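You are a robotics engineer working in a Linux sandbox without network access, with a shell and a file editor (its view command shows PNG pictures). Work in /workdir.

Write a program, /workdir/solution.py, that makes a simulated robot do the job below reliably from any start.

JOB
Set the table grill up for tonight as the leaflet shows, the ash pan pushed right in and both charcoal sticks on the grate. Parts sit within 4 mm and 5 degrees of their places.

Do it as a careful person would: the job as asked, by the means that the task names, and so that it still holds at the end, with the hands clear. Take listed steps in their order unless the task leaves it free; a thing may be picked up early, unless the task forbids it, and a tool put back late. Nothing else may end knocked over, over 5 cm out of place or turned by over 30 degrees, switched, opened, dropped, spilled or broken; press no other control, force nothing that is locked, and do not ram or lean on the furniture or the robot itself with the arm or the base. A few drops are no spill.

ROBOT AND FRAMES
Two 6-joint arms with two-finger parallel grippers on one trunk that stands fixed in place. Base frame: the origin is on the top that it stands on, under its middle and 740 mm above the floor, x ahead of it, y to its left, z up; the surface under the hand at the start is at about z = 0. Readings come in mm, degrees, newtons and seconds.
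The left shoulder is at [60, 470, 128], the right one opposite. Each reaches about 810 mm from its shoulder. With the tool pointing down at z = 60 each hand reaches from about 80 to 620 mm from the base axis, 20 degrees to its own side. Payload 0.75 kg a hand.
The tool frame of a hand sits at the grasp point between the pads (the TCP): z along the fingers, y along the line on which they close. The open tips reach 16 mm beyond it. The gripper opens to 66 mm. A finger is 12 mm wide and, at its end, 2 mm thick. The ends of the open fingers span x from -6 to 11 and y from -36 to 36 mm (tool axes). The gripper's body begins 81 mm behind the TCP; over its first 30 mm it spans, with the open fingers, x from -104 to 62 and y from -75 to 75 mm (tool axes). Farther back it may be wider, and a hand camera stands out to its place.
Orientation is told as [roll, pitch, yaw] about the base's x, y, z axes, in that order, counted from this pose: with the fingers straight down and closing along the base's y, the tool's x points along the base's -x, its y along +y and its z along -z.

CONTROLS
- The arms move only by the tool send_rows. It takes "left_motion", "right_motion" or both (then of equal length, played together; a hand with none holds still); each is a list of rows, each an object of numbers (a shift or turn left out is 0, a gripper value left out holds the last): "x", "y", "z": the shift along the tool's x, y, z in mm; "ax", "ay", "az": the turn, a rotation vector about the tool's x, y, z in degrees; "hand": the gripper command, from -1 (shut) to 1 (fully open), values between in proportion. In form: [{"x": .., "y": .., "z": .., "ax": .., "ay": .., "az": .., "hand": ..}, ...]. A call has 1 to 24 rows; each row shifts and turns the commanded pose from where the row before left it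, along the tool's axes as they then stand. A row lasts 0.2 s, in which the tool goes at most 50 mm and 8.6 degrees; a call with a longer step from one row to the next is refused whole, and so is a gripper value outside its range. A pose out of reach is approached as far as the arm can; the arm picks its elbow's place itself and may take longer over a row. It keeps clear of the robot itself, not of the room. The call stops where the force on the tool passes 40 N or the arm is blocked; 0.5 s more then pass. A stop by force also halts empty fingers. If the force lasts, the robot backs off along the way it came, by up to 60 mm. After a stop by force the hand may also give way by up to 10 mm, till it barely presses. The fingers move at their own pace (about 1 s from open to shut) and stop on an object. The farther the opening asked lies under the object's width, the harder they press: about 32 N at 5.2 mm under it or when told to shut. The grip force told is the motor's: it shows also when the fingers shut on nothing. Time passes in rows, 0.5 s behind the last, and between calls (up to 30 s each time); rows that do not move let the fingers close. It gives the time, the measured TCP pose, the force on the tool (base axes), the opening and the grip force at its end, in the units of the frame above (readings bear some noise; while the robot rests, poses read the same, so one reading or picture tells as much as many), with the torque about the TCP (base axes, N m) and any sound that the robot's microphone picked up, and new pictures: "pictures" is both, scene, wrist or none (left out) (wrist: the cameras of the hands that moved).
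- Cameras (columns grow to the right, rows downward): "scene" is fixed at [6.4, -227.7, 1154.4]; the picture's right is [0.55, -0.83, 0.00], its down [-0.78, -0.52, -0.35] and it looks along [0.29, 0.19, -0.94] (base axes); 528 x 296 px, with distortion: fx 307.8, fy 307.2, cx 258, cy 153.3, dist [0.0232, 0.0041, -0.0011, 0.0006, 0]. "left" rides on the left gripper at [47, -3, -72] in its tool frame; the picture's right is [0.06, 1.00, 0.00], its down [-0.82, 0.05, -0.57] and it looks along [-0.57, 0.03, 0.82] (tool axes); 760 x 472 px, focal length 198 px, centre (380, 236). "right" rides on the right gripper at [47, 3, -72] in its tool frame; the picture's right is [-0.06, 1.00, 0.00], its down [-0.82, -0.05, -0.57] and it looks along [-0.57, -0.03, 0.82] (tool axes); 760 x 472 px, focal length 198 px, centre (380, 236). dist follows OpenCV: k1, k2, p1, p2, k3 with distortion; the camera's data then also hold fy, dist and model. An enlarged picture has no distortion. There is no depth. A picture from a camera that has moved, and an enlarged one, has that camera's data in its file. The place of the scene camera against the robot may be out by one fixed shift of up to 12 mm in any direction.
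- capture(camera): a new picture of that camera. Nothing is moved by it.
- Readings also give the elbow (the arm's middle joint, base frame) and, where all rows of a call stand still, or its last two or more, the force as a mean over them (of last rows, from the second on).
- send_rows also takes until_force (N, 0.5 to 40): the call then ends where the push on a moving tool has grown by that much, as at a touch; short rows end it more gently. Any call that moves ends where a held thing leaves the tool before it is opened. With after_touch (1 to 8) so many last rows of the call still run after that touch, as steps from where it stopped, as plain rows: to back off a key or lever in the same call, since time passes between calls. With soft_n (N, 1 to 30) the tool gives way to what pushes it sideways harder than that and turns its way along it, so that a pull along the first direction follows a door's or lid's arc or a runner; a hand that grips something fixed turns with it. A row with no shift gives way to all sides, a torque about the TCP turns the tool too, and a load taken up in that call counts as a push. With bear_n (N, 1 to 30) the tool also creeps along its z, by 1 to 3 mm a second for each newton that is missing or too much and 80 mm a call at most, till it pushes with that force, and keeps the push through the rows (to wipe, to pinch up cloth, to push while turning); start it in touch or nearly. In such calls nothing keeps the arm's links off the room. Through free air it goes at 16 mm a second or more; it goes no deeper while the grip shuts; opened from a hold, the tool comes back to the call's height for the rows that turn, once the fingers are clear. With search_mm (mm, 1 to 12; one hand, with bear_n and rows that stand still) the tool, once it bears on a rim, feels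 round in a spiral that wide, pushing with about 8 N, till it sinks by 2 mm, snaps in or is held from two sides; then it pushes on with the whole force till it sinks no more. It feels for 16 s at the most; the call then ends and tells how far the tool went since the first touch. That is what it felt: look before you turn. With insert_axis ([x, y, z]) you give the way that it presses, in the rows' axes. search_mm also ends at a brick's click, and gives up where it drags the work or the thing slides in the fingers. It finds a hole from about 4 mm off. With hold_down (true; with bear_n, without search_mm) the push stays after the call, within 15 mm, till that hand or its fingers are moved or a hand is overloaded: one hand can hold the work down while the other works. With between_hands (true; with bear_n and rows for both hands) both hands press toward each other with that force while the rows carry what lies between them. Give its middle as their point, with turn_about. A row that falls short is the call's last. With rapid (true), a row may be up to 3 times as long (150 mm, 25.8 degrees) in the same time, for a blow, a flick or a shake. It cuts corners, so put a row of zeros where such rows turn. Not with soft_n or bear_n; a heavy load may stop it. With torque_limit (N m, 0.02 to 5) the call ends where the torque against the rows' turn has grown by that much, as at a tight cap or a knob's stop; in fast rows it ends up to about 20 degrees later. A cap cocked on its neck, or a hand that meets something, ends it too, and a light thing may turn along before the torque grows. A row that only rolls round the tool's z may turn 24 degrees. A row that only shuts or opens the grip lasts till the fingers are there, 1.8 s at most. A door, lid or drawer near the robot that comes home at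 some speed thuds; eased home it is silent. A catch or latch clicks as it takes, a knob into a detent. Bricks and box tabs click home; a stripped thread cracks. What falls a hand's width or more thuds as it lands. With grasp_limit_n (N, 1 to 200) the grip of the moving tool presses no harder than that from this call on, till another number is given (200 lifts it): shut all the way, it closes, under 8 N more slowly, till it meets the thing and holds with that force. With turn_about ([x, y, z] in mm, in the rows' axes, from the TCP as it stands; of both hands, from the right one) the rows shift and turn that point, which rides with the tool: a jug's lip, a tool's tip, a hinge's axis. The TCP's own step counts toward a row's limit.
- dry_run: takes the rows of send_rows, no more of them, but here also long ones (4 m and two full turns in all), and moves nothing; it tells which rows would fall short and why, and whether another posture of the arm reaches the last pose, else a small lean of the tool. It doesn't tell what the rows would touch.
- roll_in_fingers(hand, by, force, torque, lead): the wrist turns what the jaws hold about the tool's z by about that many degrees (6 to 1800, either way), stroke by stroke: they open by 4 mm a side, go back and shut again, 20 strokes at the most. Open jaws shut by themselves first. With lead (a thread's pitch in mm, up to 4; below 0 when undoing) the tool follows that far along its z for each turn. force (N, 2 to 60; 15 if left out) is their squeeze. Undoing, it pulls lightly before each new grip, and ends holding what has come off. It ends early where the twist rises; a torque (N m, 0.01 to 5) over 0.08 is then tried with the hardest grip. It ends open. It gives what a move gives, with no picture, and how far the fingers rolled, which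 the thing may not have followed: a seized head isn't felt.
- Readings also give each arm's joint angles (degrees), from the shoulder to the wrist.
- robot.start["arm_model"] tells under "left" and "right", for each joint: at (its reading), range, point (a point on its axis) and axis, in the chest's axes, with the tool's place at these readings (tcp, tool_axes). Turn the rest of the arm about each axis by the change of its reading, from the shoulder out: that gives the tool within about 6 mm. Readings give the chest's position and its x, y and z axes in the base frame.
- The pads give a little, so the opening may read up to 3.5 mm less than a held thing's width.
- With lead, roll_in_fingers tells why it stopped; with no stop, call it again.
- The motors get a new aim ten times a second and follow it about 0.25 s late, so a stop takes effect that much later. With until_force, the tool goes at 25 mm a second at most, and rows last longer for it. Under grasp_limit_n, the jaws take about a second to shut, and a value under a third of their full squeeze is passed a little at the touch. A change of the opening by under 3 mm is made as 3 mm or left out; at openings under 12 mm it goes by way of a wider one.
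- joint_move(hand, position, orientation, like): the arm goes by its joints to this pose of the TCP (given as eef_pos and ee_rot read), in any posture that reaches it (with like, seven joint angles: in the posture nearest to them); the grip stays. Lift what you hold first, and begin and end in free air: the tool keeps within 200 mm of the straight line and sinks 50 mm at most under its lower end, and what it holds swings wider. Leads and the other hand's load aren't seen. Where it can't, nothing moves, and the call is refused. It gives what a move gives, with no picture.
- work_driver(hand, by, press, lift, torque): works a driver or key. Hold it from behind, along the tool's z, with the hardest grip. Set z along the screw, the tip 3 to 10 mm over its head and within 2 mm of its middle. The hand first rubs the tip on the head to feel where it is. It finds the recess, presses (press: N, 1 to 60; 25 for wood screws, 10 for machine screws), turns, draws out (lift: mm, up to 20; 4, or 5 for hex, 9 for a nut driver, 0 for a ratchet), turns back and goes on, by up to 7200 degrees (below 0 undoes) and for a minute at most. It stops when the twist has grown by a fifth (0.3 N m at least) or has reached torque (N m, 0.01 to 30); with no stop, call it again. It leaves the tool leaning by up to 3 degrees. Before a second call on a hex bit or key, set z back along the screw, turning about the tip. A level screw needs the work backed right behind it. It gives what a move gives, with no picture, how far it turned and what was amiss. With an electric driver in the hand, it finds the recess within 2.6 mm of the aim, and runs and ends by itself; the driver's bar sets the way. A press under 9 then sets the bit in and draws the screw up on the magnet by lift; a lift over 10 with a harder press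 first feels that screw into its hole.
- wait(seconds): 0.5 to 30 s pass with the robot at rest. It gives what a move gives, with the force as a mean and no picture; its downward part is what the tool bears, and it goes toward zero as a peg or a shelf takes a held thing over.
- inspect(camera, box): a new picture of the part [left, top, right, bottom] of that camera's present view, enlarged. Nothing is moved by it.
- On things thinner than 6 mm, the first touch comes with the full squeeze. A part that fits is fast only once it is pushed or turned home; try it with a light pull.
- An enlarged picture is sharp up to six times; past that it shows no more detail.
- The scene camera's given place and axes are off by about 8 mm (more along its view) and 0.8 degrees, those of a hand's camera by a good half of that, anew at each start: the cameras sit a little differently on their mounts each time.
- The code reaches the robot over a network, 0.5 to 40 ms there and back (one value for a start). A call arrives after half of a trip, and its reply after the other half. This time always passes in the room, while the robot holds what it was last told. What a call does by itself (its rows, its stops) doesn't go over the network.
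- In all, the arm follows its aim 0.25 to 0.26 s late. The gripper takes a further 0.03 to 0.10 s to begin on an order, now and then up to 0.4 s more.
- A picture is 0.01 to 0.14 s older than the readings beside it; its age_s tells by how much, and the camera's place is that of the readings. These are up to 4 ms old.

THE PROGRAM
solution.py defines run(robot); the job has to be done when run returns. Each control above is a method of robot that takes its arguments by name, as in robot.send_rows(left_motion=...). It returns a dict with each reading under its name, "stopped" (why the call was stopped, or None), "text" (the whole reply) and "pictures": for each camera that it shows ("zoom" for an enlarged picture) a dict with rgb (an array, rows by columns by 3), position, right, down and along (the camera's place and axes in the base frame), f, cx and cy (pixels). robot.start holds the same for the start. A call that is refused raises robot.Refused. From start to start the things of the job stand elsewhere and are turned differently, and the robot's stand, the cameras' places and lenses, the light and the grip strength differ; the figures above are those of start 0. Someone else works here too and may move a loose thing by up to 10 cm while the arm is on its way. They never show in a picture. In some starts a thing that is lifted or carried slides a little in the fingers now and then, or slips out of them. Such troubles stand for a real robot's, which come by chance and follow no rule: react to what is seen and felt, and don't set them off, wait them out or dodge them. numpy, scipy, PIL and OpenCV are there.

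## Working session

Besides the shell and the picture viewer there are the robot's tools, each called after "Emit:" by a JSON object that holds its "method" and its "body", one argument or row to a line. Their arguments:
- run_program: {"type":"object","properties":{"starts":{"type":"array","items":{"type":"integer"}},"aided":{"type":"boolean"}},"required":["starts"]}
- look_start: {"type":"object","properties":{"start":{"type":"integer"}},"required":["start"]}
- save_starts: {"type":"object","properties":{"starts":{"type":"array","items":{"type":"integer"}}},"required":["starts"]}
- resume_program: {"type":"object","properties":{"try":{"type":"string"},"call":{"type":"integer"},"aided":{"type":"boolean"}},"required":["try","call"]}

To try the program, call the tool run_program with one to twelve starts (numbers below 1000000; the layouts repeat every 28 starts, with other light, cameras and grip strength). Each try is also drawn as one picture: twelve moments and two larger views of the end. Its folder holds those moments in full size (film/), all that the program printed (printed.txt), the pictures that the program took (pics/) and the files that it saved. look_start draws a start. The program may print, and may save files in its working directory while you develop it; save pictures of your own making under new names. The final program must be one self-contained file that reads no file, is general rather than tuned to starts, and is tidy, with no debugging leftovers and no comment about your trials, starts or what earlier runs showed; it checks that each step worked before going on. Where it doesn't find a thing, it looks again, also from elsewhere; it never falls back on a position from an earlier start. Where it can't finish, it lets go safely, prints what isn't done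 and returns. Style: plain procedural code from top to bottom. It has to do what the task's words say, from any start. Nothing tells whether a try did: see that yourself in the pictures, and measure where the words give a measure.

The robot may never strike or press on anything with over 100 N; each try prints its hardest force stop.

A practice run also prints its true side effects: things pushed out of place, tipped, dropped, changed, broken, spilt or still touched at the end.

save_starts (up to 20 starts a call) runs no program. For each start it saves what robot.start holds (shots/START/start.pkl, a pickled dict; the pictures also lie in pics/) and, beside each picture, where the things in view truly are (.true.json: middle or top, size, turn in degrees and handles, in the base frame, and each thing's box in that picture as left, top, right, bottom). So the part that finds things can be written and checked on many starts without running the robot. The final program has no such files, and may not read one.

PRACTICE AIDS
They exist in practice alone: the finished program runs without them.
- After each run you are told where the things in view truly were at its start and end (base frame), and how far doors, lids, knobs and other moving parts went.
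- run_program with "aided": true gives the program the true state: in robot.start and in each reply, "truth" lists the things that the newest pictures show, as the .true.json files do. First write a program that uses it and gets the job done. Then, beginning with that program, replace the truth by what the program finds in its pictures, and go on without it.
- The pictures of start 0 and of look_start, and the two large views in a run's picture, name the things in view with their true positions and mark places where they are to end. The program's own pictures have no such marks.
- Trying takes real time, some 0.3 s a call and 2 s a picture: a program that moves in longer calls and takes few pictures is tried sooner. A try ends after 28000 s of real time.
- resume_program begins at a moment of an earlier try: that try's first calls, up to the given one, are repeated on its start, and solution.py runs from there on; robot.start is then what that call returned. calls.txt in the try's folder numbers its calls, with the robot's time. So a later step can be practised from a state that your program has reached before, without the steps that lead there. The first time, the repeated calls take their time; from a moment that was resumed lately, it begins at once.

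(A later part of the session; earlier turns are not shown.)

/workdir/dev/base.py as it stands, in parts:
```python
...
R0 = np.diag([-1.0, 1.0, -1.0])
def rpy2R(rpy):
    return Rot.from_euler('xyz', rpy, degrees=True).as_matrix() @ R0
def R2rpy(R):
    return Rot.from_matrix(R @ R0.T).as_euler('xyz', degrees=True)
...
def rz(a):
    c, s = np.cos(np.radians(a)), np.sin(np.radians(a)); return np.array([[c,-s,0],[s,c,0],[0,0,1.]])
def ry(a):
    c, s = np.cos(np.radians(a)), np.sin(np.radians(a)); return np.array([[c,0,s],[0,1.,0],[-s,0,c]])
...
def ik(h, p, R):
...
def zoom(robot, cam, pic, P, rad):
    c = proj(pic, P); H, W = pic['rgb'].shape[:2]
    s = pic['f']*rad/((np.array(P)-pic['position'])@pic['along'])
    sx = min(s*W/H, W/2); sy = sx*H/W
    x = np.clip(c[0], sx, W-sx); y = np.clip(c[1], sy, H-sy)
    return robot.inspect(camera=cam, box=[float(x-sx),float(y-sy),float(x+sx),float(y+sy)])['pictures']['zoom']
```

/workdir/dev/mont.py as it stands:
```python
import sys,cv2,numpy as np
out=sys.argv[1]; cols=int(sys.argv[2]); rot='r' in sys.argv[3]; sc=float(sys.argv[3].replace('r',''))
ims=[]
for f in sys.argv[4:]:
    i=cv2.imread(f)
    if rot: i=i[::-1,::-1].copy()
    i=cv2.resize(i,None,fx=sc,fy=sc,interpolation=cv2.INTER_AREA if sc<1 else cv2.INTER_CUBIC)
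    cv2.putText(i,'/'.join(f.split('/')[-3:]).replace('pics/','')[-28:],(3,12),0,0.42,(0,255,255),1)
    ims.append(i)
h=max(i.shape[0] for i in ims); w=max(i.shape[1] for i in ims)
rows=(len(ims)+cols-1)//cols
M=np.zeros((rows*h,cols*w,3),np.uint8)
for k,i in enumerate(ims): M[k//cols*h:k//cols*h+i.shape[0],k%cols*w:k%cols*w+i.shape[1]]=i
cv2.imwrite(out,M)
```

View /tmp/m.png

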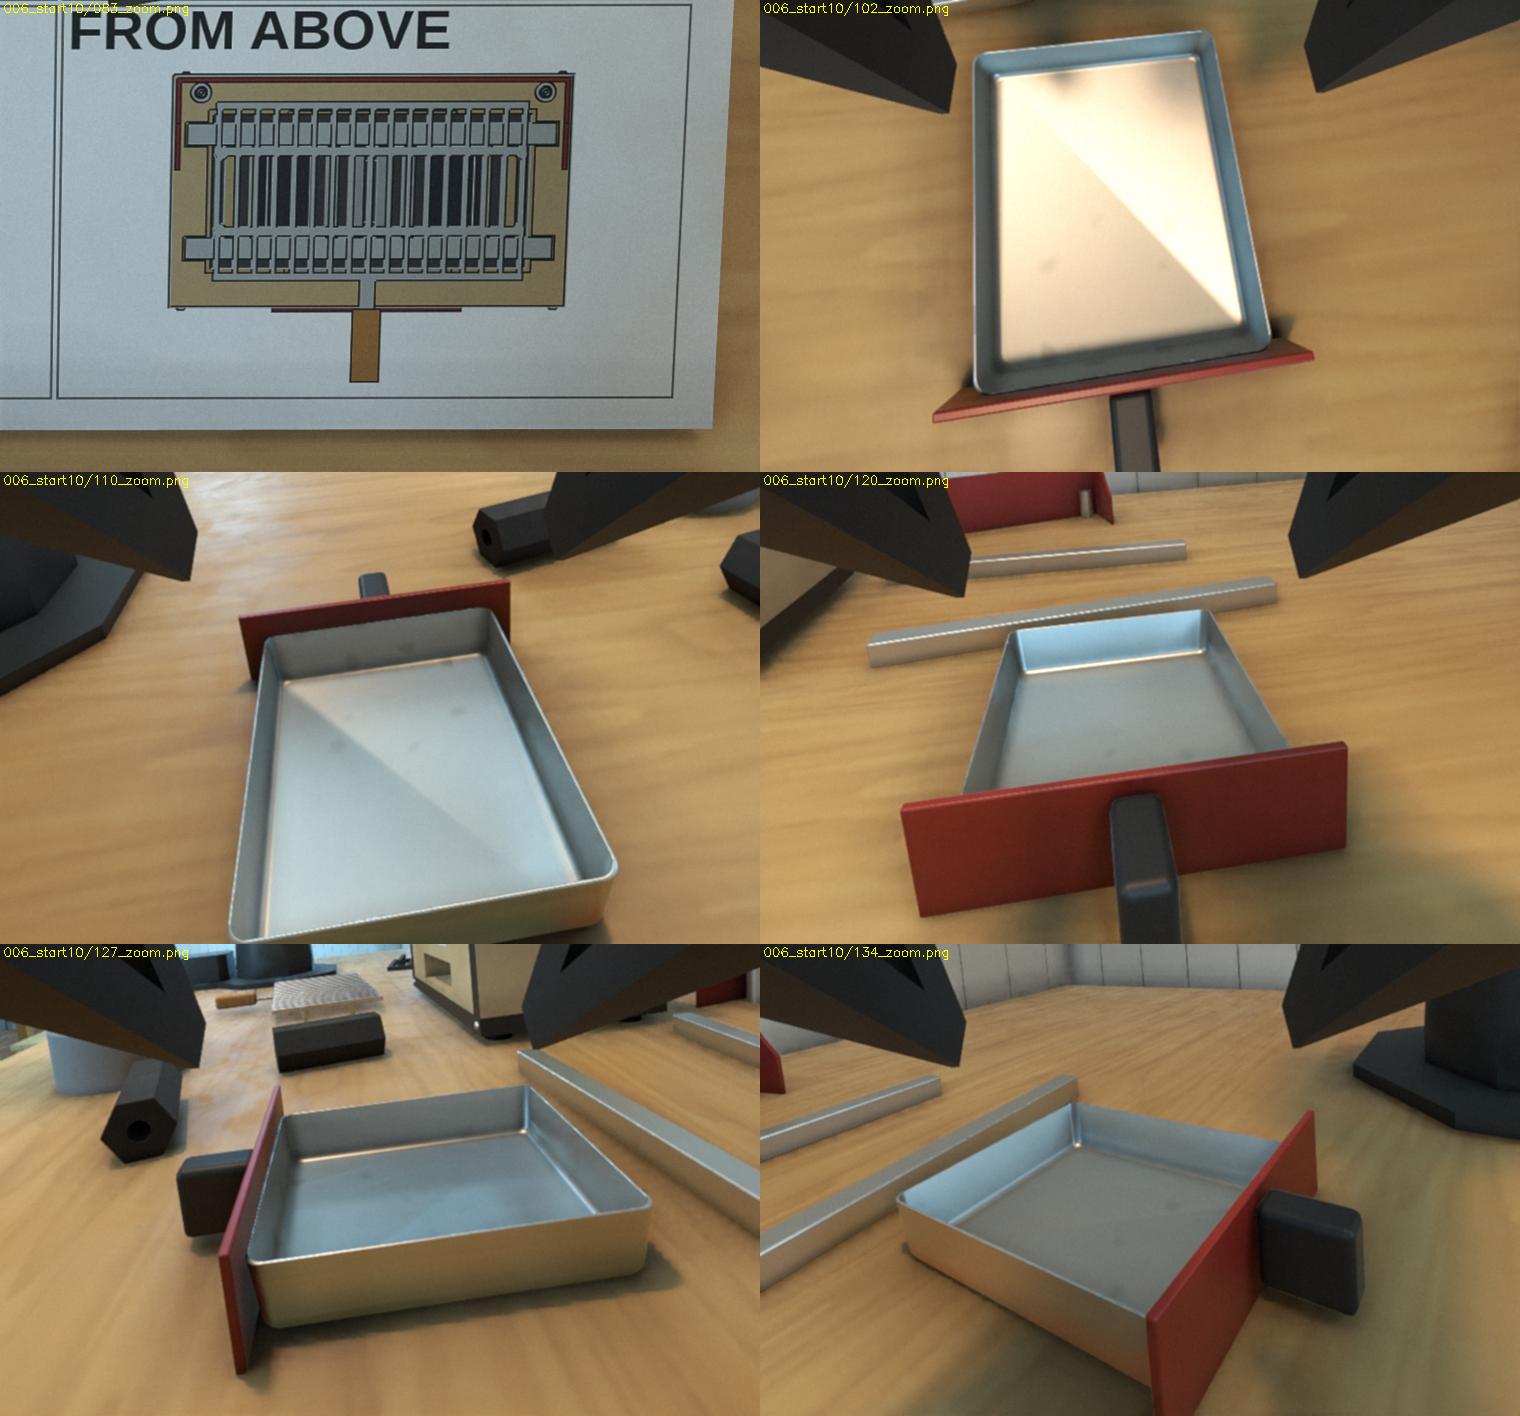

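View /tmp/m2.png

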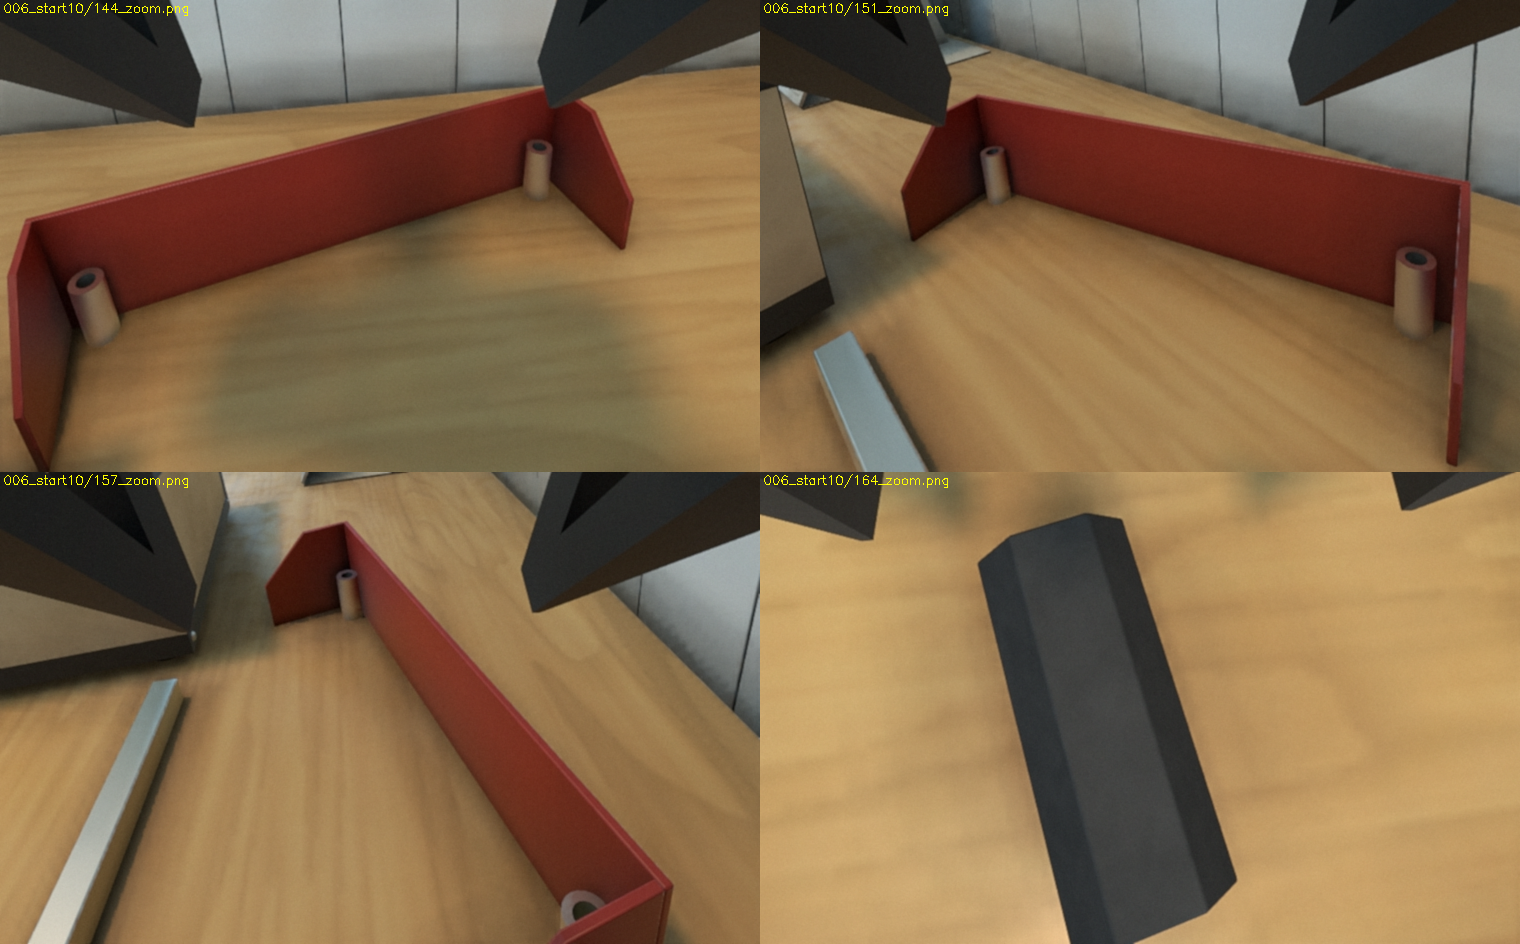

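```bash
cd /workdir; cat >> dev/base.py <<'E'
def pose(r,h): return np.array(r[h+'_eef_pos']), rpy2R(r[h+'_ee_rot'])
def show(r,h,tag=''):
    print(tag, r['time'], r[h+'_eef_pos'], r[h+'_ee_rot'], 'F',r[h+'_ft_force'], 'w',r[h+'_gripper_width'], r[h+'_gripper_force'], r['stopped'])
def jm(robot,h,p,R):
    s=ik(h,np.array(p,float),R)
    q=s[0]
    return robot.joint_move(hand=h, position=[float(x) for x in p], orientation=R2rpy(R).tolist(), like=[float(x) for x in (q[0],q[1],0,*q[2:])])
def rows(robot,h,R,d,n,hand=None,**kw):
    v=R.T@np.array(d,float)/n
    row=dict(x=float(v[0]),y=float(v[1]),z=float(v[2]))
    if hand is not None: row['hand']=hand
    return robot.send_rows(**{h+'_motion':[row]*n},**kw)
E
cat dev/base.py > solution.py; cat >> solution.py <<'E'
def run(robot):
    D=[]
    # gripper seen by the other hand
    jm(robot,'right',[250,-200,300],rz(90)@ry(-55)@R0)
    for yaw in (0,90,45,-45,-90):
        r=jm(robot,'left',[250,60,230],rz(yaw)@R0)
        pic=robot.capture(camera='right')['pictures']['right']
        z=zoom(robot,'right',pic,[250,60,330],135); D.append((r,pic,z))
    pickle.dump(D,open('grip.pkl','wb'))
    jm(robot,'right',[300,-400,300],R0)
    h='left'
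    R=rz(94)@R0
    r=jm(robot,h,[276,150,200],R); show(r,h,'jm')
    for i in range(2): r=rows(robot,h,R,[0,0,0],1); show(r,h,'zero')
    for d in ([1,0,0],[-1,0,0],[0,0,1],[0,0,-1],[0,1,0],[0,-1,0]):
        for i in range(5): r=rows(robot,h,R,np.array(d)*2,1); show(r,h,str(d))
    r=rows(robot,h,R,[0,0,-85],4,pictures='both'); show(r,h,'down'); print(r['text'])
    r=rows(robot,h,R,[0,0,0],1,hand=-1); show(r,h,'shut')
    r=rows(robot,h,R,[0,0,30],6,pictures='both'); show(r,h,'lift'); print([t for t in r['truth'] if 'body' in t['name']])
    r=rows(robot,h,R,[0,0,-30],6); show(r,h,'down')
    r=rows(robot,h,R,[0,70,0],10,pictures='both'); show(r,h,'drag'); print([t for t in r['truth'] if 'body' in t['name']])
    r=robot.send_rows(left_motion=[dict(az=4)]*10,pictures='both'); show(r,h,'turn'); print([t for t in r['truth'] if 'body' in t['name']])
    r=rows(robot,h,R,[0,0,0],1,hand=1); show(r,h,'open')
    r=robot.send_rows(left_motion=[dict(z=-20)]*5); show(r,h,'up')
E
```

```text
(no output)
```

Emit:
{"method": "run_program", "body": {
  "starts": [10],
  "aided": true
}}

```text
start 10: the program ran to its end; ended at 53 s after 58 calls; force stops 0; side effects: none; picture: runs/007_start10/film.png
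truly, at the start (base frame, mm): table grill body middle [344.0, 89.0, 73.0], turned -86.0 degrees; ash pan middle [190.0, -228.0, 17.0], turned -89.0 degrees; fire grate middle [352.0, 437.0, 20.0], turned 168.0 degrees; charcoal stick middle [163.0, -32.0, 16.0], turned -78.0 degrees; steel rail middle [304.0, -214.0, 7.0], turned -83.0 degrees; charcoal stick middle [62.0, -121.0, 16.0], turned 15.0 degrees; steel rail middle [416.0, -175.0, 7.0], turned -92.0 degrees; wind guard middle [532.0, -113.0, 30.0], turned -75.0 degrees; grill rack middle [114.0, 206.0, 12.0], turned -83.0 degrees; leaflet middle [579.0, 480.0, 133.0], turned -90.0 degrees
truly, at the end (base frame, mm): table grill body middle [320.0, 135.0, 73.0], turned -104.0 degrees; ash pan middle [190.0, -228.0, 17.0], turned -89.0 degrees; fire grate middle [352.0, 437.0, 20.0], turned 168.0 degrees; charcoal stick middle [163.0, -32.0, 16.0], turned -78.0 degrees; steel rail middle [304.0, -214.0, 7.0], turned -83.0 degrees; charcoal stick middle [62.0, -121.0, 16.0], turned 15.0 degrees; steel rail middle [416.0, -175.0, 7.0], turned -92.0 degrees; wind guard middle [532.0, -113.0, 30.0], turned -75.0 degrees; grill rack middle [114.0, 206.0, 12.0], turned -83.0 degrees; leaflet middle [579.0, 480.0, 133.0], turned -90.0 degrees
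4.0 [275.0, 155.9, 190.6] [0.9, -1.2, 93.8] F [7.3, -11.1, 2.5] w 65.9 0.0 None
[0, 1, 0] 34.7 [274.9, 159.0, 191.3] [0.9, -1.2, 93.8] F [6.9, -11.0, 2.9] w 65.9 0.1 None
[0, -1, 0] 35.5 [274.9, 159.0, 191.3] [0.9, -1.2, 93.8] F [0.2, -1.4, -2.5] w 65.9 0.2 None
[0, -1, 0] 36.2 [274.9, 158.9, 191.4] [0.8, -1.2, 93.8] F [-0.7, 1.2, -1.8] w 65.9 0.0 None
[0, -1, 0] 36.9 [275.3, 158.5, 192.2] [0.7, -1.0, 93.8] F [-3.5, 6.4, -4.0] w 65.9 0.1 None
[0, -1, 0] 37.6 [276.1, 155.1, 194.8] [0.5, -0.7, 93.8] F [-5.6, 8.7, -5.0] w 65.9 0.1 None
[0, -1, 0] 38.3 [276.4, 153.1, 194.6] [0.5, -0.7, 93.8] F [-5.1, 8.7, -4.7] w 65.9 0.0 None
down 39.6 [276.6, 152.8, 114.2] [0.2, -0.2, 93.9] F [0.9, -1.4, 3.6] w 65.9 0.0 None
time: 39.6
left_eef_pos: [276.6, 152.8, 114.2]
left_ee_rot: [0.2, -0.2, 93.9]
left_ft_force: [0.9, -1.4, 3.6]
left_ft_torque: [0.21, 0.06, -0.01]
left_gripper_width: 65.9
left_gripper_force: 0.0
left_joint angles: [55.6, 8.4, 0.0, 101.5, 0.1, 70.4, 149.4]
left_elbow: [118.1, 385.2, 415.9]
right_eef_pos: [299.8, -399.6, 296.6]
right_ee_rot: [-0.2, 0.4, 0.2]
right_ft_force: [-1.3, 0.6, -1.7]
right_ft_torque: [0.04, -0.01, 0.0]
right_gripper_width: 65.9
right_gripper_force: 0.0
right_joint angles: [16.4, -19.0, 0.0, 96.4, 0.0, 103.1, 16.1]
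right_elbow: [20.2, -482.2, 431.1]
left joints allow a turn about the tool's z of: [320.0, -20.0]
chest position: [0.0, -0.2, 128.0]
chest axes: [[1.0, 0.0, 0.0], [0.0, 1.0, 0.0], [0.0, 0.0, 1.0]]
shut 41.0 [273.4, 152.0, 111.9] [0.5, -0.6, 93.8] F [-3.5, 3.6, 4.2] w 22.6 32.6 None
lift 42.7 [274.3, 158.4, 121.5] [1.9, -3.0, 95.1] F [-1.7, 3.8, -24.5] w 22.1 32.7 None
[{'name': 'table grill body', 'centre': [342.0, 95.0, 78.0], 'size': [250.0, 150.0, 146.0], 'yaw': -87.0, 'tilt': 3, 'foot_top_z': [-1.0, 156.0]}]
down 44.5 [269.0, 157.7, 111.8] [1.7, -2.4, 95.4] F [-8.1, 7.5, 15.8] w 22.1 32.6 None
drag 47.0 [263.6, 198.4, 111.6] [0.2, 1.3, 88.2] F [6.4, -24.5, -2.3] w 21.9 32.3 None
[{'name': 'table grill body', 'centre': [322.0, 124.0, 73.0], 'size': [250.0, 150.0, 146.0], 'yaw': -96.0, 'tilt': 0, 'foot_top_z': [0.0, 146.0]}]
turn 49.5 [272.9, 217.3, 111.5] [0.4, 0.4, 64.0] F [-0.9, -8.8, 5.4] w 26.6 33.2 None
[{'name': 'table grill body', 'centre': [320.0, 135.0, 73.0], 'size': [250.0, 150.0, 146.0], 'yaw': -103.0, 'tilt': 0, 'foot_top_z': [0.0, 146.0]}]
open 51.0 [274.5, 219.7, 111.2] [0.3, 0.1, 53.9] F [2.8, -3.9, 1.5] w 65.4 0.0 None
up 52.6 [273.9, 221.0, 201.9] [1.8, -0.2, 54.0] F [0.5, -0.3, -4.7] w 65.4 0.0 None
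```

```bash
cd /workdir; head -34 runs/007_start10/printed.txt; P=runs/007_start10/pics; python3 dev/mont.py /tmp/m.png 2 1 $(ls $P/*zoom.png) $(ls $P/*left.png | sed -n 3p)
```

```text
jm 15.3 [275.9, 148.4, 190.2] [0.8, -1.3, 93.5] F [8.0, -10.8, 3.4] w 65.9 0.0 None
zero 16.0 [275.8, 148.4, 190.2] [0.8, -1.3, 93.5] F [6.1, -10.1, 3.3] w 65.9 0.0 None
zero 16.7 [275.8, 148.5, 190.2] [0.8, -1.3, 93.5] F [5.9, -9.7, 1.7] w 65.9 0.0 None
[1, 0, 0] 17.4 [277.5, 150.0, 190.2] [0.8, -1.3, 93.8] F [2.2, -4.2, -0.4] w 65.9 0.1 None
[1, 0, 0] 18.2 [278.8, 150.7, 190.2] [0.8, -1.3, 93.8] F [-1.8, 0.8, -3.6] w 65.9 0.1 None
[1, 0, 0] 18.9 [281.1, 152.1, 190.2] [0.8, -1.3, 93.8] F [-2.3, 2.5, -4.5] w 65.9 0.0 None
[1, 0, 0] 19.6 [281.7, 152.6, 190.6] [0.8, -1.2, 93.7] F [-1.2, 1.6, -2.7] w 65.9 0.1 None
[1, 0, 0] 20.3 [282.9, 152.7, 191.3] [0.8, -1.1, 93.7] F [-4.7, 5.8, -3.9] w 65.9 0.0 None
[-1, 0, 0] 21.1 [283.1, 152.0, 191.9] [0.7, -1.0, 93.7] F [-2.8, 4.8, -4.7] w 65.9 0.1 None
[-1, 0, 0] 21.8 [283.1, 151.9, 192.0] [0.7, -1.0, 93.7] F [0.0, 0.2, -1.9] w 65.9 0.0 None
[-1, 0, 0] 22.5 [282.2, 151.4, 192.1] [0.7, -1.0, 93.8] F [1.0, -1.2, 0.3] w 65.9 0.0 None
[-1, 0, 0] 23.2 [280.8, 150.2, 192.1] [0.7, -1.0, 93.8] F [4.4, -6.9, 3.8] w 65.9 0.0 None
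[-1, 0, 0] 23.9 [279.3, 149.8, 191.6] [0.7, -1.0, 93.8] F [6.3, -8.0, 3.3] w 65.9 0.1 None
[0, 0, 1] 24.6 [279.2, 149.9, 191.5] [0.7, -1.1, 93.8] F [6.1, -8.0, 0.5] w 65.9 0.0 None
[0, 0, 1] 25.4 [277.6, 151.2, 191.7] [1.0, -1.5, 93.8] F [0.9, 0.3, -5.2] w 65.9 0.1 None
[0, 0, 1] 26.1 [277.0, 151.4, 192.7] [1.1, -1.6, 93.8] F [0.0, 1.0, -6.4] w 65.9 0.0 None
[0, 0, 1] 26.8 [276.8, 151.1, 194.9] [1.1, -1.6, 93.8] F [0.3, -0.4, -6.2] w 65.9 0.1 None
[0, 0, 1] 27.5 [276.5, 151.2, 195.6] [1.1, -1.7, 93.8] F [0.8, -0.5, -6.0] w 65.9 0.1 None
[0, 0, -1] 28.2 [276.6, 151.1, 195.9] [1.1, -1.7, 93.8] F [1.8, -3.7, -3.0] w 65.9 0.1 None
[0, 0, -1] 29.0 [276.8, 150.4, 196.0] [1.0, -1.5, 93.8] F [5.0, -5.8, 0.1] w 65.9 0.1 None
[0, 0, -1] 29.7 [277.8, 149.5, 195.9] [0.8, -1.2, 93.8] F [6.2, -8.2, 3.1] w 65.9 0.1 None
[0, 0, -1] 30.4 [277.2, 149.6, 194.2] [0.8, -1.1, 93.8] F [6.6, -9.0, 3.6] w 65.9 0.1 None
[0, 0, -1] 31.1 [277.5, 150.0, 191.7] [0.8, -1.1, 93.8] F [6.0, -9.9, 3.6] w 65.9 0.1 None
[0, 1, 0] 31.9 [276.9, 150.5, 190.6] [0.9, -1.3, 93.8] F [7.7, -11.4, 3.2] w 65.9 0.1 None
[0, 1, 0] 32.6 [275.8, 152.4, 191.0] [0.9, -1.3, 93.8] F [5.7, -10.9, 2.9] w 65.9 0.2 None
[0, 1, 0] 33.3 [274.7, 153.6, 190.3] [0.9, -1.3, 93.8] F [8.3, -10.6, 2.7] w 65.9 0.1 None
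[0, 1, 0] 34.0 [275.0, 155.9, 190.6] [0.9, -1.2, 93.8] F [7.3, -11.1, 2.5] w 65.9 0.0 None
[0, 1, 0] 34.7 [274.9, 159.0, 191.3] [0.9, -1.2, 93.8] F [6.9, -11.0, 2.9] w 65.9 0.1 None
[0, -1, 0] 35.5 [274.9, 159.0, 191.3] [0.9, -1.2, 93.8] F [0.2, -1.4, -2.5] w 65.9 0.2 None
[0, -1, 0] 36.2 [274.9, 158.9, 191.4] [0.8, -1.2, 93.8] F [-0.7, 1.2, -1.8] w 65.9 0.0 None
[0, -1, 0] 36.9 [275.3, 158.5, 192.2] [0.7, -1.0, 93.8] F [-3.5, 6.4, -4.0] w 65.9 0.1 None
[0, -1, 0] 37.6 [276.1, 155.1, 194.8] [0.5, -0.7, 93.8] F [-5.6, 8.7, -5.0] w 65.9 0.1 None
[0, -1, 0] 38.3 [276.4, 153.1, 194.6] [0.5, -0.7, 93.8] F [-5.1, 8.7, -4.7] w 65.9 0.0 None
down 39.6 [276.6, 152.8, 114.2] [0.2, -0.2, 93.9] F [0.9, -1.4, 3.6] w 65.9 0.0 None
```

View /tmp/m.png

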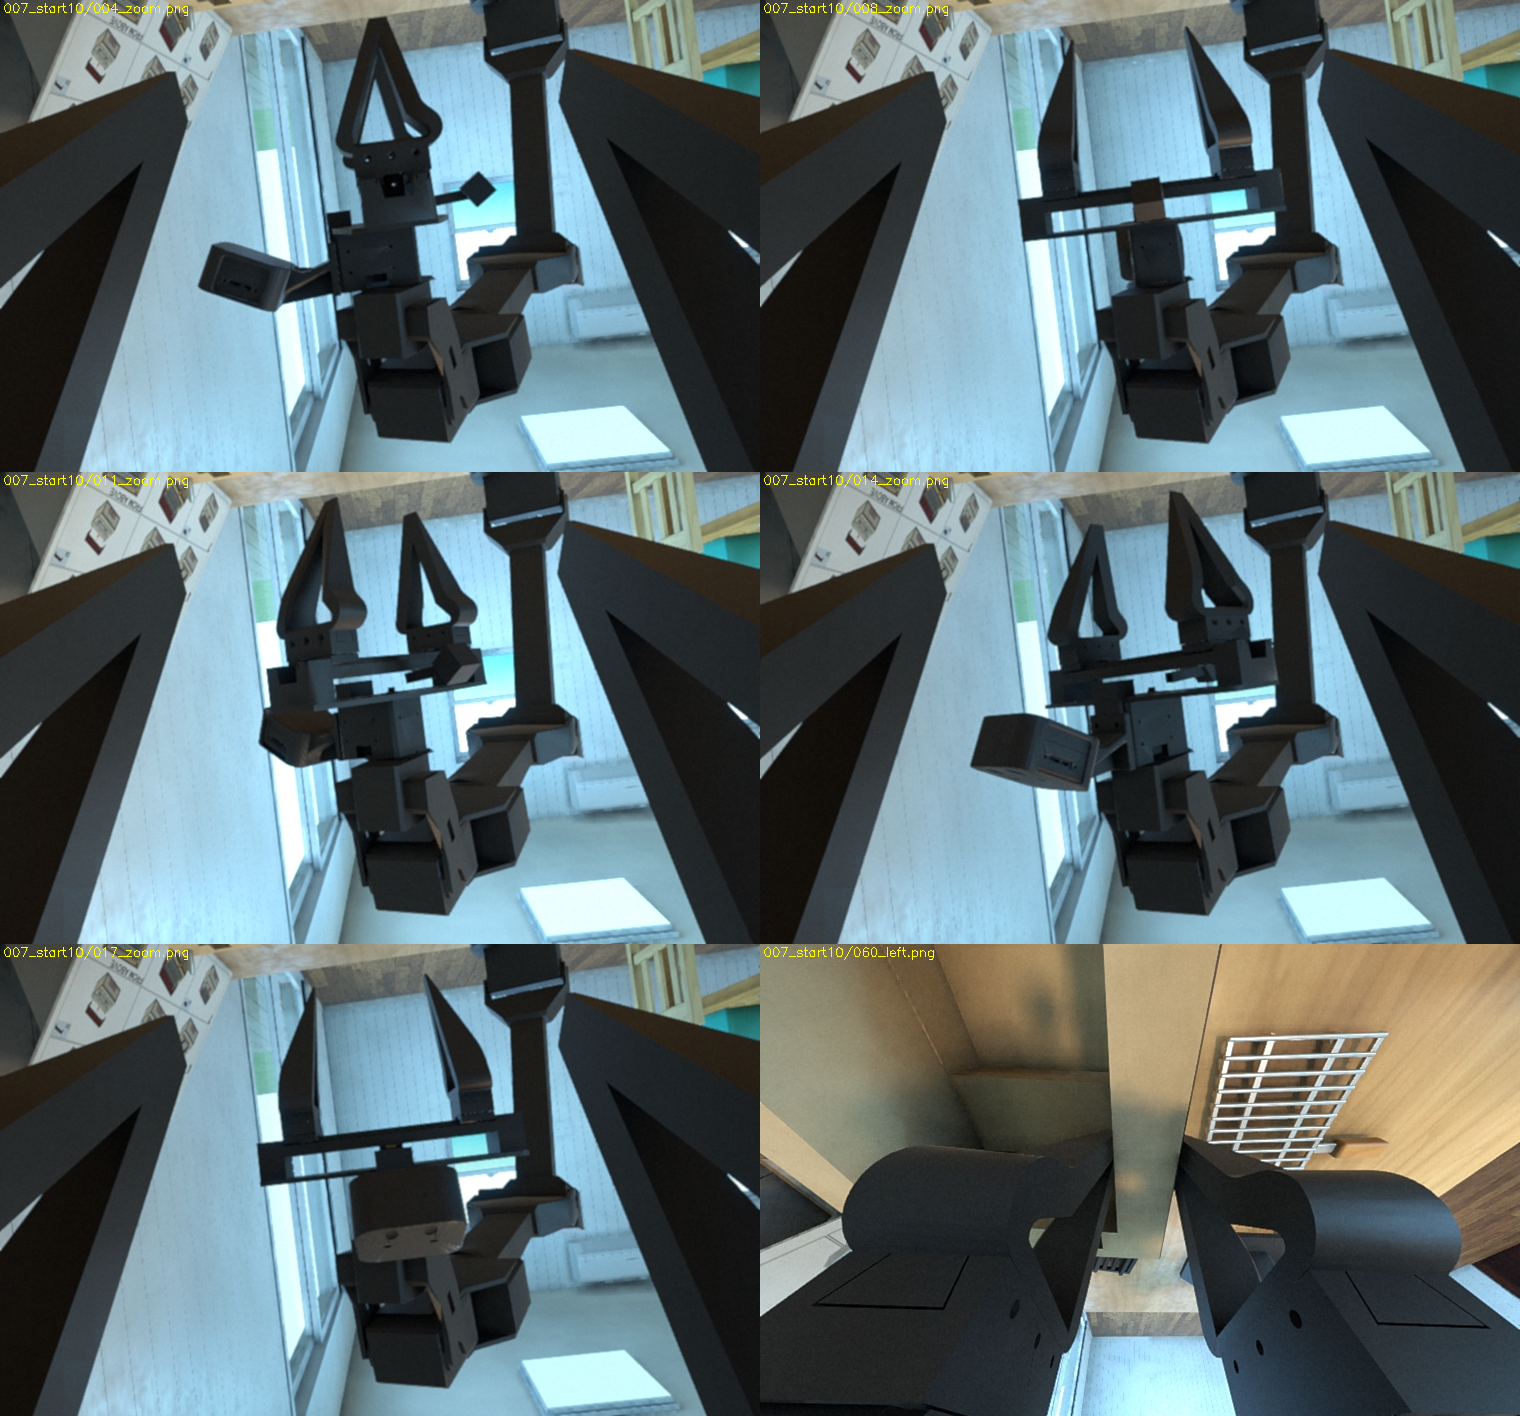

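```bash
cd /workdir; cat > dev/vis0.py <<'E'
"""measuring tools: parametric edge models"""
import numpy as np, cv2
from base import *
def prism(poly, axis, lo, hi, smooth=False, tone=0):
    poly=np.array(poly,float); n=len(poly)
    o=[a for a in range(3) if a!=axis]
    V=np.zeros((2*n,3)); V[:,o]=np.vstack([poly,poly]); V[:n,axis]=lo; V[n:,axis]=hi
    c=V.mean(0); N=np.zeros((n+2,3)); e=np.roll(poly,-1,0)-poly
    N[:n,o[0]]=e[:,1]; N[:n,o[1]]=-e[:,0]; N[n,axis]=-1; N[n+1,axis]=1
    N/=np.linalg.norm(N,axis=1)[:,None]
    A=V[list(range(n))+[0,n]]
    N*=np.sign(((A-c)*N).sum(1))[:,None]
    E=[]
    for i in range(n):
        j=(i+1)%n
        E+=[(i,j,i,n,0),(n+i,n+j,i,n+1,0),(j,n+j,i,j,smooth)]
    return dict(V=V,N=N,d=(A*N).sum(1),E=E,tone=tone)
def box(x0,x1,y0,y1,z0,z1,**k):
    return prism([(x0,y0),(x1,y0),(x1,y1),(x0,y1)],2,z0,z1,**k)
def rod(c,r,axis,lo,hi,n=12,**k):
    a=np.arange(n)*2*np.pi/n
    return prism(np.c_[c[0]+r*np.cos(a),c[1]+r*np.sin(a)],axis,lo,hi,smooth=True,**k)
def planes(S):
    F=max(len(s['d']) for s in S); N=np.zeros((len(S),F,3)); d=np.ones((len(S),F))
    for i,s in enumerate(S): N[i,:len(s['d'])]=s['N']; d[i,:len(s['d'])]=s['d']
    return N,d
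def inside(N,d,P):
    return ((P@N.reshape(-1,3).T).reshape(len(P),*d.shape)<=d).all(2)
def blocked(N,d,P,C,eps=0.25):
    D=C-P; L=np.linalg.norm(D,axis=1); D=D/L[:,None]
    num=d-eps*0.2-(P@N.reshape(-1,3).T).reshape(len(P),*d.shape); den=(D@N.reshape(-1,3).T).reshape(num.shape)
    t=num/np.where(np.abs(den)<1e-9,1e-9,den)
    t0=np.where(den<-1e-9,t,-1e9).max(2); t1=np.where(den>=-1e-9,t,1e9).min(2)
    return ((t1>np.maximum(t0,eps))&(t0<L[:,None])).any(1)
def sample(S,step):
    idx=[]
    for si,s in enumerate(S):
        if s.get('mute'): continue
        for ei,(a,b,f,g,sm) in enumerate(s['E']):
            L=np.linalg.norm(s['V'][a]-s['V'][b]); n=int(round(L/step))
            if n==0 and L>1.5: n=1
            idx+=[(si,a,b,f,g,sm,(k+.5)/n) for k in range(n)]
    idx=np.array(idx); P,D=points(S,idx)
    n1=np.array([S[int(i[0])]['N'][int(i[3])] for i in idx]); n2=np.array([S[int(i[0])]['N'][int(i[4])] for i in idx])
    N,d=planes(S); u=n1; v=np.cross(D,u); tone=np.array([s['tone'] for s in S])
    lab=[]
    for a in np.radians(np.arange(8)*45+22.5):
        I=inside(N,d,P+0.15*(np.cos(a)*u+np.sin(a)*v)); lab.append(np.where(I,tone+1,0).max(1))
    lab=np.array(lab).T; cnt=(lab>0).sum(1); one=np.where(lab>0,lab,99).min(1)==lab.max(1)
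    keep=(cnt<8)&~((cnt==4)&one&(idx[:,5]==0)&(np.abs((n1*n2).sum(1))<.1))
    _,first=np.unique(np.round(np.c_[P,np.abs(D)],1),axis=0,return_index=True); k2=np.zeros(len(P),bool); k2[first]=True
    keep&=k2
    return idx[keep],n1[keep],n2[keep]
def points(S,idx):
    off=np.cumsum([0]+[len(s['V']) for s in S]); V=np.vstack([s['V'] for s in S]); o=off[idx[:,0].astype(int)]
    A=V[o+idx[:,1].astype(int)]; B=V[o+idx[:,2].astype(int)]; D=B-A
    return A+D*idx[:,6:7], D/np.linalg.norm(D,axis=1)[:,None]
def T4(R,p):
    T=np.eye(4); T[:3,:3]=R; T[:3,3]=p; return T
def inv(T): return T4(T[:3,:3].T,-T[:3,:3].T@T[:3,3])
def ap(T,P): return P@T[:3,:3].T+T[:3,3]
def camT(pic):
    u,_,v=np.linalg.svd(np.c_[pic['right'],pic['down'],pic['along']]); return T4(u@v,pic['position'])
def dT(x): return T4(Rot.from_rotvec(x[3:6]).as_matrix(),x[:3])
def pix(pic,Q,k=1.0): return Q[:,:2]/np.maximum(Q[:,2:],1e-3)*pic['f']*k+[pic['cx']-.5,pic['cy']-.5]
def visible(S,idx,n1,n2,P,T,pic,mask=None):
    C=inv(T)[:3,3]; Q=ap(T,P); uv=pix(pic,Q); H,W=pic['rgb'].shape[:2]
    ok=(Q[:,2]>10)&(uv[:,0]>3)&(uv[:,0]<W-4)&(uv[:,1]>3)&(uv[:,1]<H-4)
    a=((C-P)*n1).sum(1)>0; b=((C-P)*n2).sum(1)>0
    ok&=np.where(idx[:,5]>0,a!=b,a|b)
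    if mask is not None: ok[ok]&=~mask[uv[ok,1].astype(int),uv[ok,0].astype(int)]
    N,d=planes(S); ok[ok]&=~blocked(N,d,P[ok],C)
    return ok
def search(img,uv,n,R,thr=4):
    s=np.arange(-R-1,R+1.01,.5); t=np.c_[-n[:,1],n[:,0]]; pr=0
    for k in (-1.5,0,1.5):
        X=(uv+k*t)[:,None]+s[None,:,None]*n[:,None]
        pr=pr+cv2.remap(img,X[...,0].astype('f4'),X[...,1].astype('f4'),cv2.INTER_LINEAR,borderMode=cv2.BORDER_REPLICATE)/3
    g=np.linalg.norm(pr[:,2:]-pr[:,:-2],axis=2); s=s[1:-1]
    pk=(g[:,1:-1]>=g[:,:-2])&(g[:,1:-1]>g[:,2:])&(g[:,1:-1]>thr)
    sc=pk*np.minimum(g[:,1:-1],40)**.5*np.exp(-.5*(s[1:-1]/(R*.6))**2)
    j=sc.argmax(1)+1; i=np.arange(len(j)); a,b,c=g[i,j-1],g[i,j],g[i,j+1]
    o=s[j]+.5*np.clip(.5*(a-c)/np.minimum(a-2*b+c,-1e-6),-.5,.5)
    return o,np.where(sc.max(1)>0,np.minimum(b/15,1),0)
def normals(pic,T,P,D):
    uv=pix(pic,ap(T,P)); t=pix(pic,ap(T,P+.1*D))-uv; L=np.linalg.norm(t,axis=1); t/=L[:,None]+1e-12
    return uv,np.c_[-t[:,1],t[:,0]]
def prep(pic):
    if 'img' not in pic: pic['img']=cv2.GaussianBlur(pic['rgb'].astype('f4'),(0,0),.8)
    return pic['img']
def bundle(make,par,free,views,ranges,step=4,prior=None,verbose=True,freef=False):
    """views: dicts with pics (sharing one camera pose), T (object->camera)"""
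    par=dict(par); kf=par.get('_k',1.0)
    for R in ranges:
        S=make(par); idx,n1,n2=sample(S,step); P,D=points(S,idx)
        dP=[(points(make({**par,k:par[k]+.01}),idx)[0]-P)/.01 for k in free]
        nx=len(free)+1+6*len(views); A=[];b=[];w=[]
        for vi,v in enumerate(views):
            T=v['T']
            for pic0 in v['pics']:
                img=prep(pic0); pic=dict(pic0,f=pic0['f']*kf)
                ok=visible(S,idx,n1,n2,P,T,pic,pic.get('mask'))
                if ok.sum()<3: continue
                uv,n=normals(pic,T,P[ok],D[ok]); o,ww=search(img,uv,n,max(2,R*(pic['f']/600)**.7))
                J=np.zeros((ok.sum(),nx))
                for k in range(len(free)): J[:,k]=((pix(pic,ap(T,P[ok]+dP[k][ok]*.01))-uv)*n).sum(1)/.01
                if freef: J[:,len(free)]=((pix(pic,ap(T,P[ok]),1.0001)-uv)*n).sum(1)/.0001
                for k in range(6):
                    e=np.zeros(6); e[k]=1e-4; J[:,len(free)+1+6*vi+k]=((pix(pic,ap(T@dT(e),P[ok]))-uv)*n).sum(1)/1e-4
                A.append(J);b.append(o);w.append(ww)
        A=np.vstack(A);b=np.concatenate(b);w=np.concatenate(w); x=np.zeros(nx)
        reg=np.r_[np.ones(len(free))*(2 if R<7 else 1e4),1e3,np.tile([.01]*3+[100]*3,len(views))]
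        for it in range(8):
            r=b-A@x; c=max(.6,R*.5*.75**it); W=w/(1+(r/c)**2)**2
            x=np.linalg.solve((A*W[:,None]).T@A+np.diag(reg),(A*W[:,None]).T@b)
        for k,n_ in enumerate(free): par[n_]+=x[k]
        kf*=1+x[len(free)]
        for vi,v in enumerate(views): v['T']=v['T']@dT(x[len(free)+1+6*vi:][:6])
    r=b-A@x; par['_k']=kf
    if verbose: print('inl',((np.abs(r)<1)&(w>0)).mean().round(2),'med',np.median(np.abs(r[w>0])).round(2),{k:round(float(par[k]),2) for k in free},'k',round(kf,4))
    return par
def overlay(S,pic,T,sc=1):
    idx,n1,n2=sample(S,1.5); P,D=points(S,idx); ok=visible(S,idx,n1,n2,P,T,pic,pic.get('mask'))
    im=cv2.resize(pic['rgb'][:,:,::-1],None,fx=sc,fy=sc,interpolation=cv2.INTER_CUBIC)
    for u in (pix(pic,ap(T,P[ok]))+.5)*sc: im[int(u[1]),int(u[0])]=(0,255,0)
    return im
def tile(ims,cols,out='/tmp/m.png',flip=True):
    h,w=ims[0].shape[:2]; M=np.zeros(((len(ims)+cols-1)//cols*h,cols*w,3),np.uint8)
    for k,i in enumerate(ims): M[k//cols*h:][:h,k%cols*w:][:,:w]=i[::-1,::-1] if flip else i
    cv2.imwrite(out,M)
def pnp(pic,P,uv,T0,flip=True):
    from scipy.optimize import least_squares
    uv=np.array(uv,float)%[760,472]
    if flip: uv=[759,471]-uv
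    r=least_squares(lambda x:np.r_[(pix(pic,ap(T0@dT(x),np.array(P,float)))-uv).ravel(),x[:3]*.01,x[3:]],np.zeros(6))
    return T0@dT(r.x)
def truthT(t): return T4(rz(t['yaw']),[t['centre'][0],t['centre'][1],0])
E
cat > dev/m_body.py <<'E'
from vis0 import *
def make(p):
    X,Y,H=p['X'],p['Y'],p['H']; x,y=p['x'],p['y']; F=p['F']; S=[]
    nz=p['nz']; t=p['t']
    S+=[box(-X,X,y,Y,F,H)]
    S+=[box(-X,X,-Y,-y,p['s1'],H),box(-X,X,-Y,y,F,p['s0'])]
    for s in(-1,1):
        S+=[box(s*p['c'],s*X,-Y,y,p['s0'],min(p['s1'],p['lz'])),box(s*x,s*X,-y,y,p['lz'],nz),box(s*p['nx'],s*X,-y,y,nz,H)]
        for a,b in((-y,-p['n1']),(-p['n0'],p['n0']),(p['n1'],y)): S.append(box(s*x,s*p['nx'],a,b,nz,H))
        S+=[rod((s*p['px'],p['py']),p['pr'],2,H,H+13,tone=2)]
        S+=[box(s*p['bx'],s*X,-Y-t,-Y,p['b0'],p['b1'],tone=1),box(s*p['bx'],s*X,Y,Y+t,p['b0'],p['b1'],tone=1)]
        for a,b in((F,p['b0']),(p['b1'],p['bH'])):
            S+=[box(-X-t,X+t,s*Y,s*(Y+t),a,b,tone=1),box(s*X,s*(X+t),-Y,Y,a,b,tone=1)]
    S.append(box(-p['lx'],p['lx'],-Y-.3,-Y,p['l0'],p['l1'],tone=3))
    return S
par=dict(X=124.5,Y=72.5,H=126,x=103,y=52,F=8,nz=119,t=.5,s0=30,s1=54,lz=54,c=48,nx=118,n0=28,n1=44,px=108,py=62,pr=3,bx=112,b0=20,b1=114,bH=126,lx=45,l0=72,l1=108)
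if __name__=='__main__':
    D=pickle.load(open('../runs/006_start10/views.pkl','rb')); V=[]
    X,Y,H=125,73,126
    hand={0:([(-X,-Y,H),(X,Y,H),(-103,52,H),(103,52,H)],[(70,195),(730,337),(302,35),(655,343)]),
     1:([(-X,-Y,H),(X,-Y,H),(-103,52,H),(-103,-52,H),(103,-52,H)],[(803,360),(1498,313),(952,128),(890,296),(1408,262)]),
     2:([(-X,Y,H),(-103,52,H),(-103,-52,H),(103,52,H)],[(50,722),(135,708),(329,866),(405,518)]),
     3:([(-X,-Y,H),(X,Y,H),(X,-Y,H),(-103,52,H),(-103,-52,H)],[(1388,910),(1005,499),(1229,499),(979,856),(1296,839)]),
     4:([(-X,-Y,H),(X,-Y,H),(-48,-Y,54),(48,-Y,54)],[(42,1170),(714,1154),(247,1356),(531,1345)]),
     11:([(X,Y,H),(X,-Y,H),(-X,-Y,H),(103,52,H),(103,-52,H)],[(1401,1300),(933,1410),(985,987),(1307,1251),(1009,1316)])}
    for i,(P,uv) in hand.items():
        n,t,pic,z=D[i]; T0=inv(camT(pic))@truthT(t); T=pnp(z,P,uv,T0); V.append(dict(T=T,pics=[z,pic],T0=T0))
    bundle(make,par,[],V,[10,8,6,4])
    tile([overlay(make(par),v['pics'][0],v['T']) for v in V],2)
    free=[k for k in par if k not in('X','H','t','bH')]
    par=bundle(make,par,free,V,[6.9,6.9,6,6,5,4,3,3,2,2])
    tile([overlay(make(par),v['pics'][0],v['T']) for v in V[:5]]+[overlay(make(par),V[4]['pics'][1],V[4]['T'],3)[:472,760:1520]],2)
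    for v in V:
        E=inv(v['T'])@v['T0']; print(inv(v['T'])[:3,3]-inv(v['T0'])[:3,3],np.degrees(Rot.from_matrix(E[:3,:3]).as_rotvec()))
    pickle.dump((par,[v['T'] for v in V]),open('body.pkl','wb'))
E
cd dev; time python3 m_body.py
```

```text
inl 0.59 med 0.57 {} k 1.0
inl 0.83 med 0.27 {'Y': 74.71, 'x': 102.47, 'y': 52.7, 'F': 8.65, 'nz': 118.18, 's0': 29.34, 's1': 59.09, 'lz': 59.34, 'c': 52.65, 'nx': 116.86, 'n0': 28.97, 'n1': 44.74, 'px': 107.53, 'py': 63.84, 'pr': 3.01, 'bx': 110.44, 'b0': 23.03, 'b1': 109.09, 'lx': 44.85, 'l0': 73.1, 'l1': 108.88} k 1.0
[-6.    5.08 -0.54] [ 0.7   0.73 -2.47]
[-1.28  8.32  4.74] [ 0.63  2.05 -2.17]
[1.81 5.78 4.29] [ 1.14  2.06 -2.57]
[3.52 0.78 4.04] [ 0.61  1.21 -3.07]
[-1.09  6.67  8.34] [ 1.52  2.49 -1.49]
[8.53 0.95 4.63] [-1.83 -1.09 -2.88]
real	0m6.387s
user	0m11.204s
sys	0m0.776s
```

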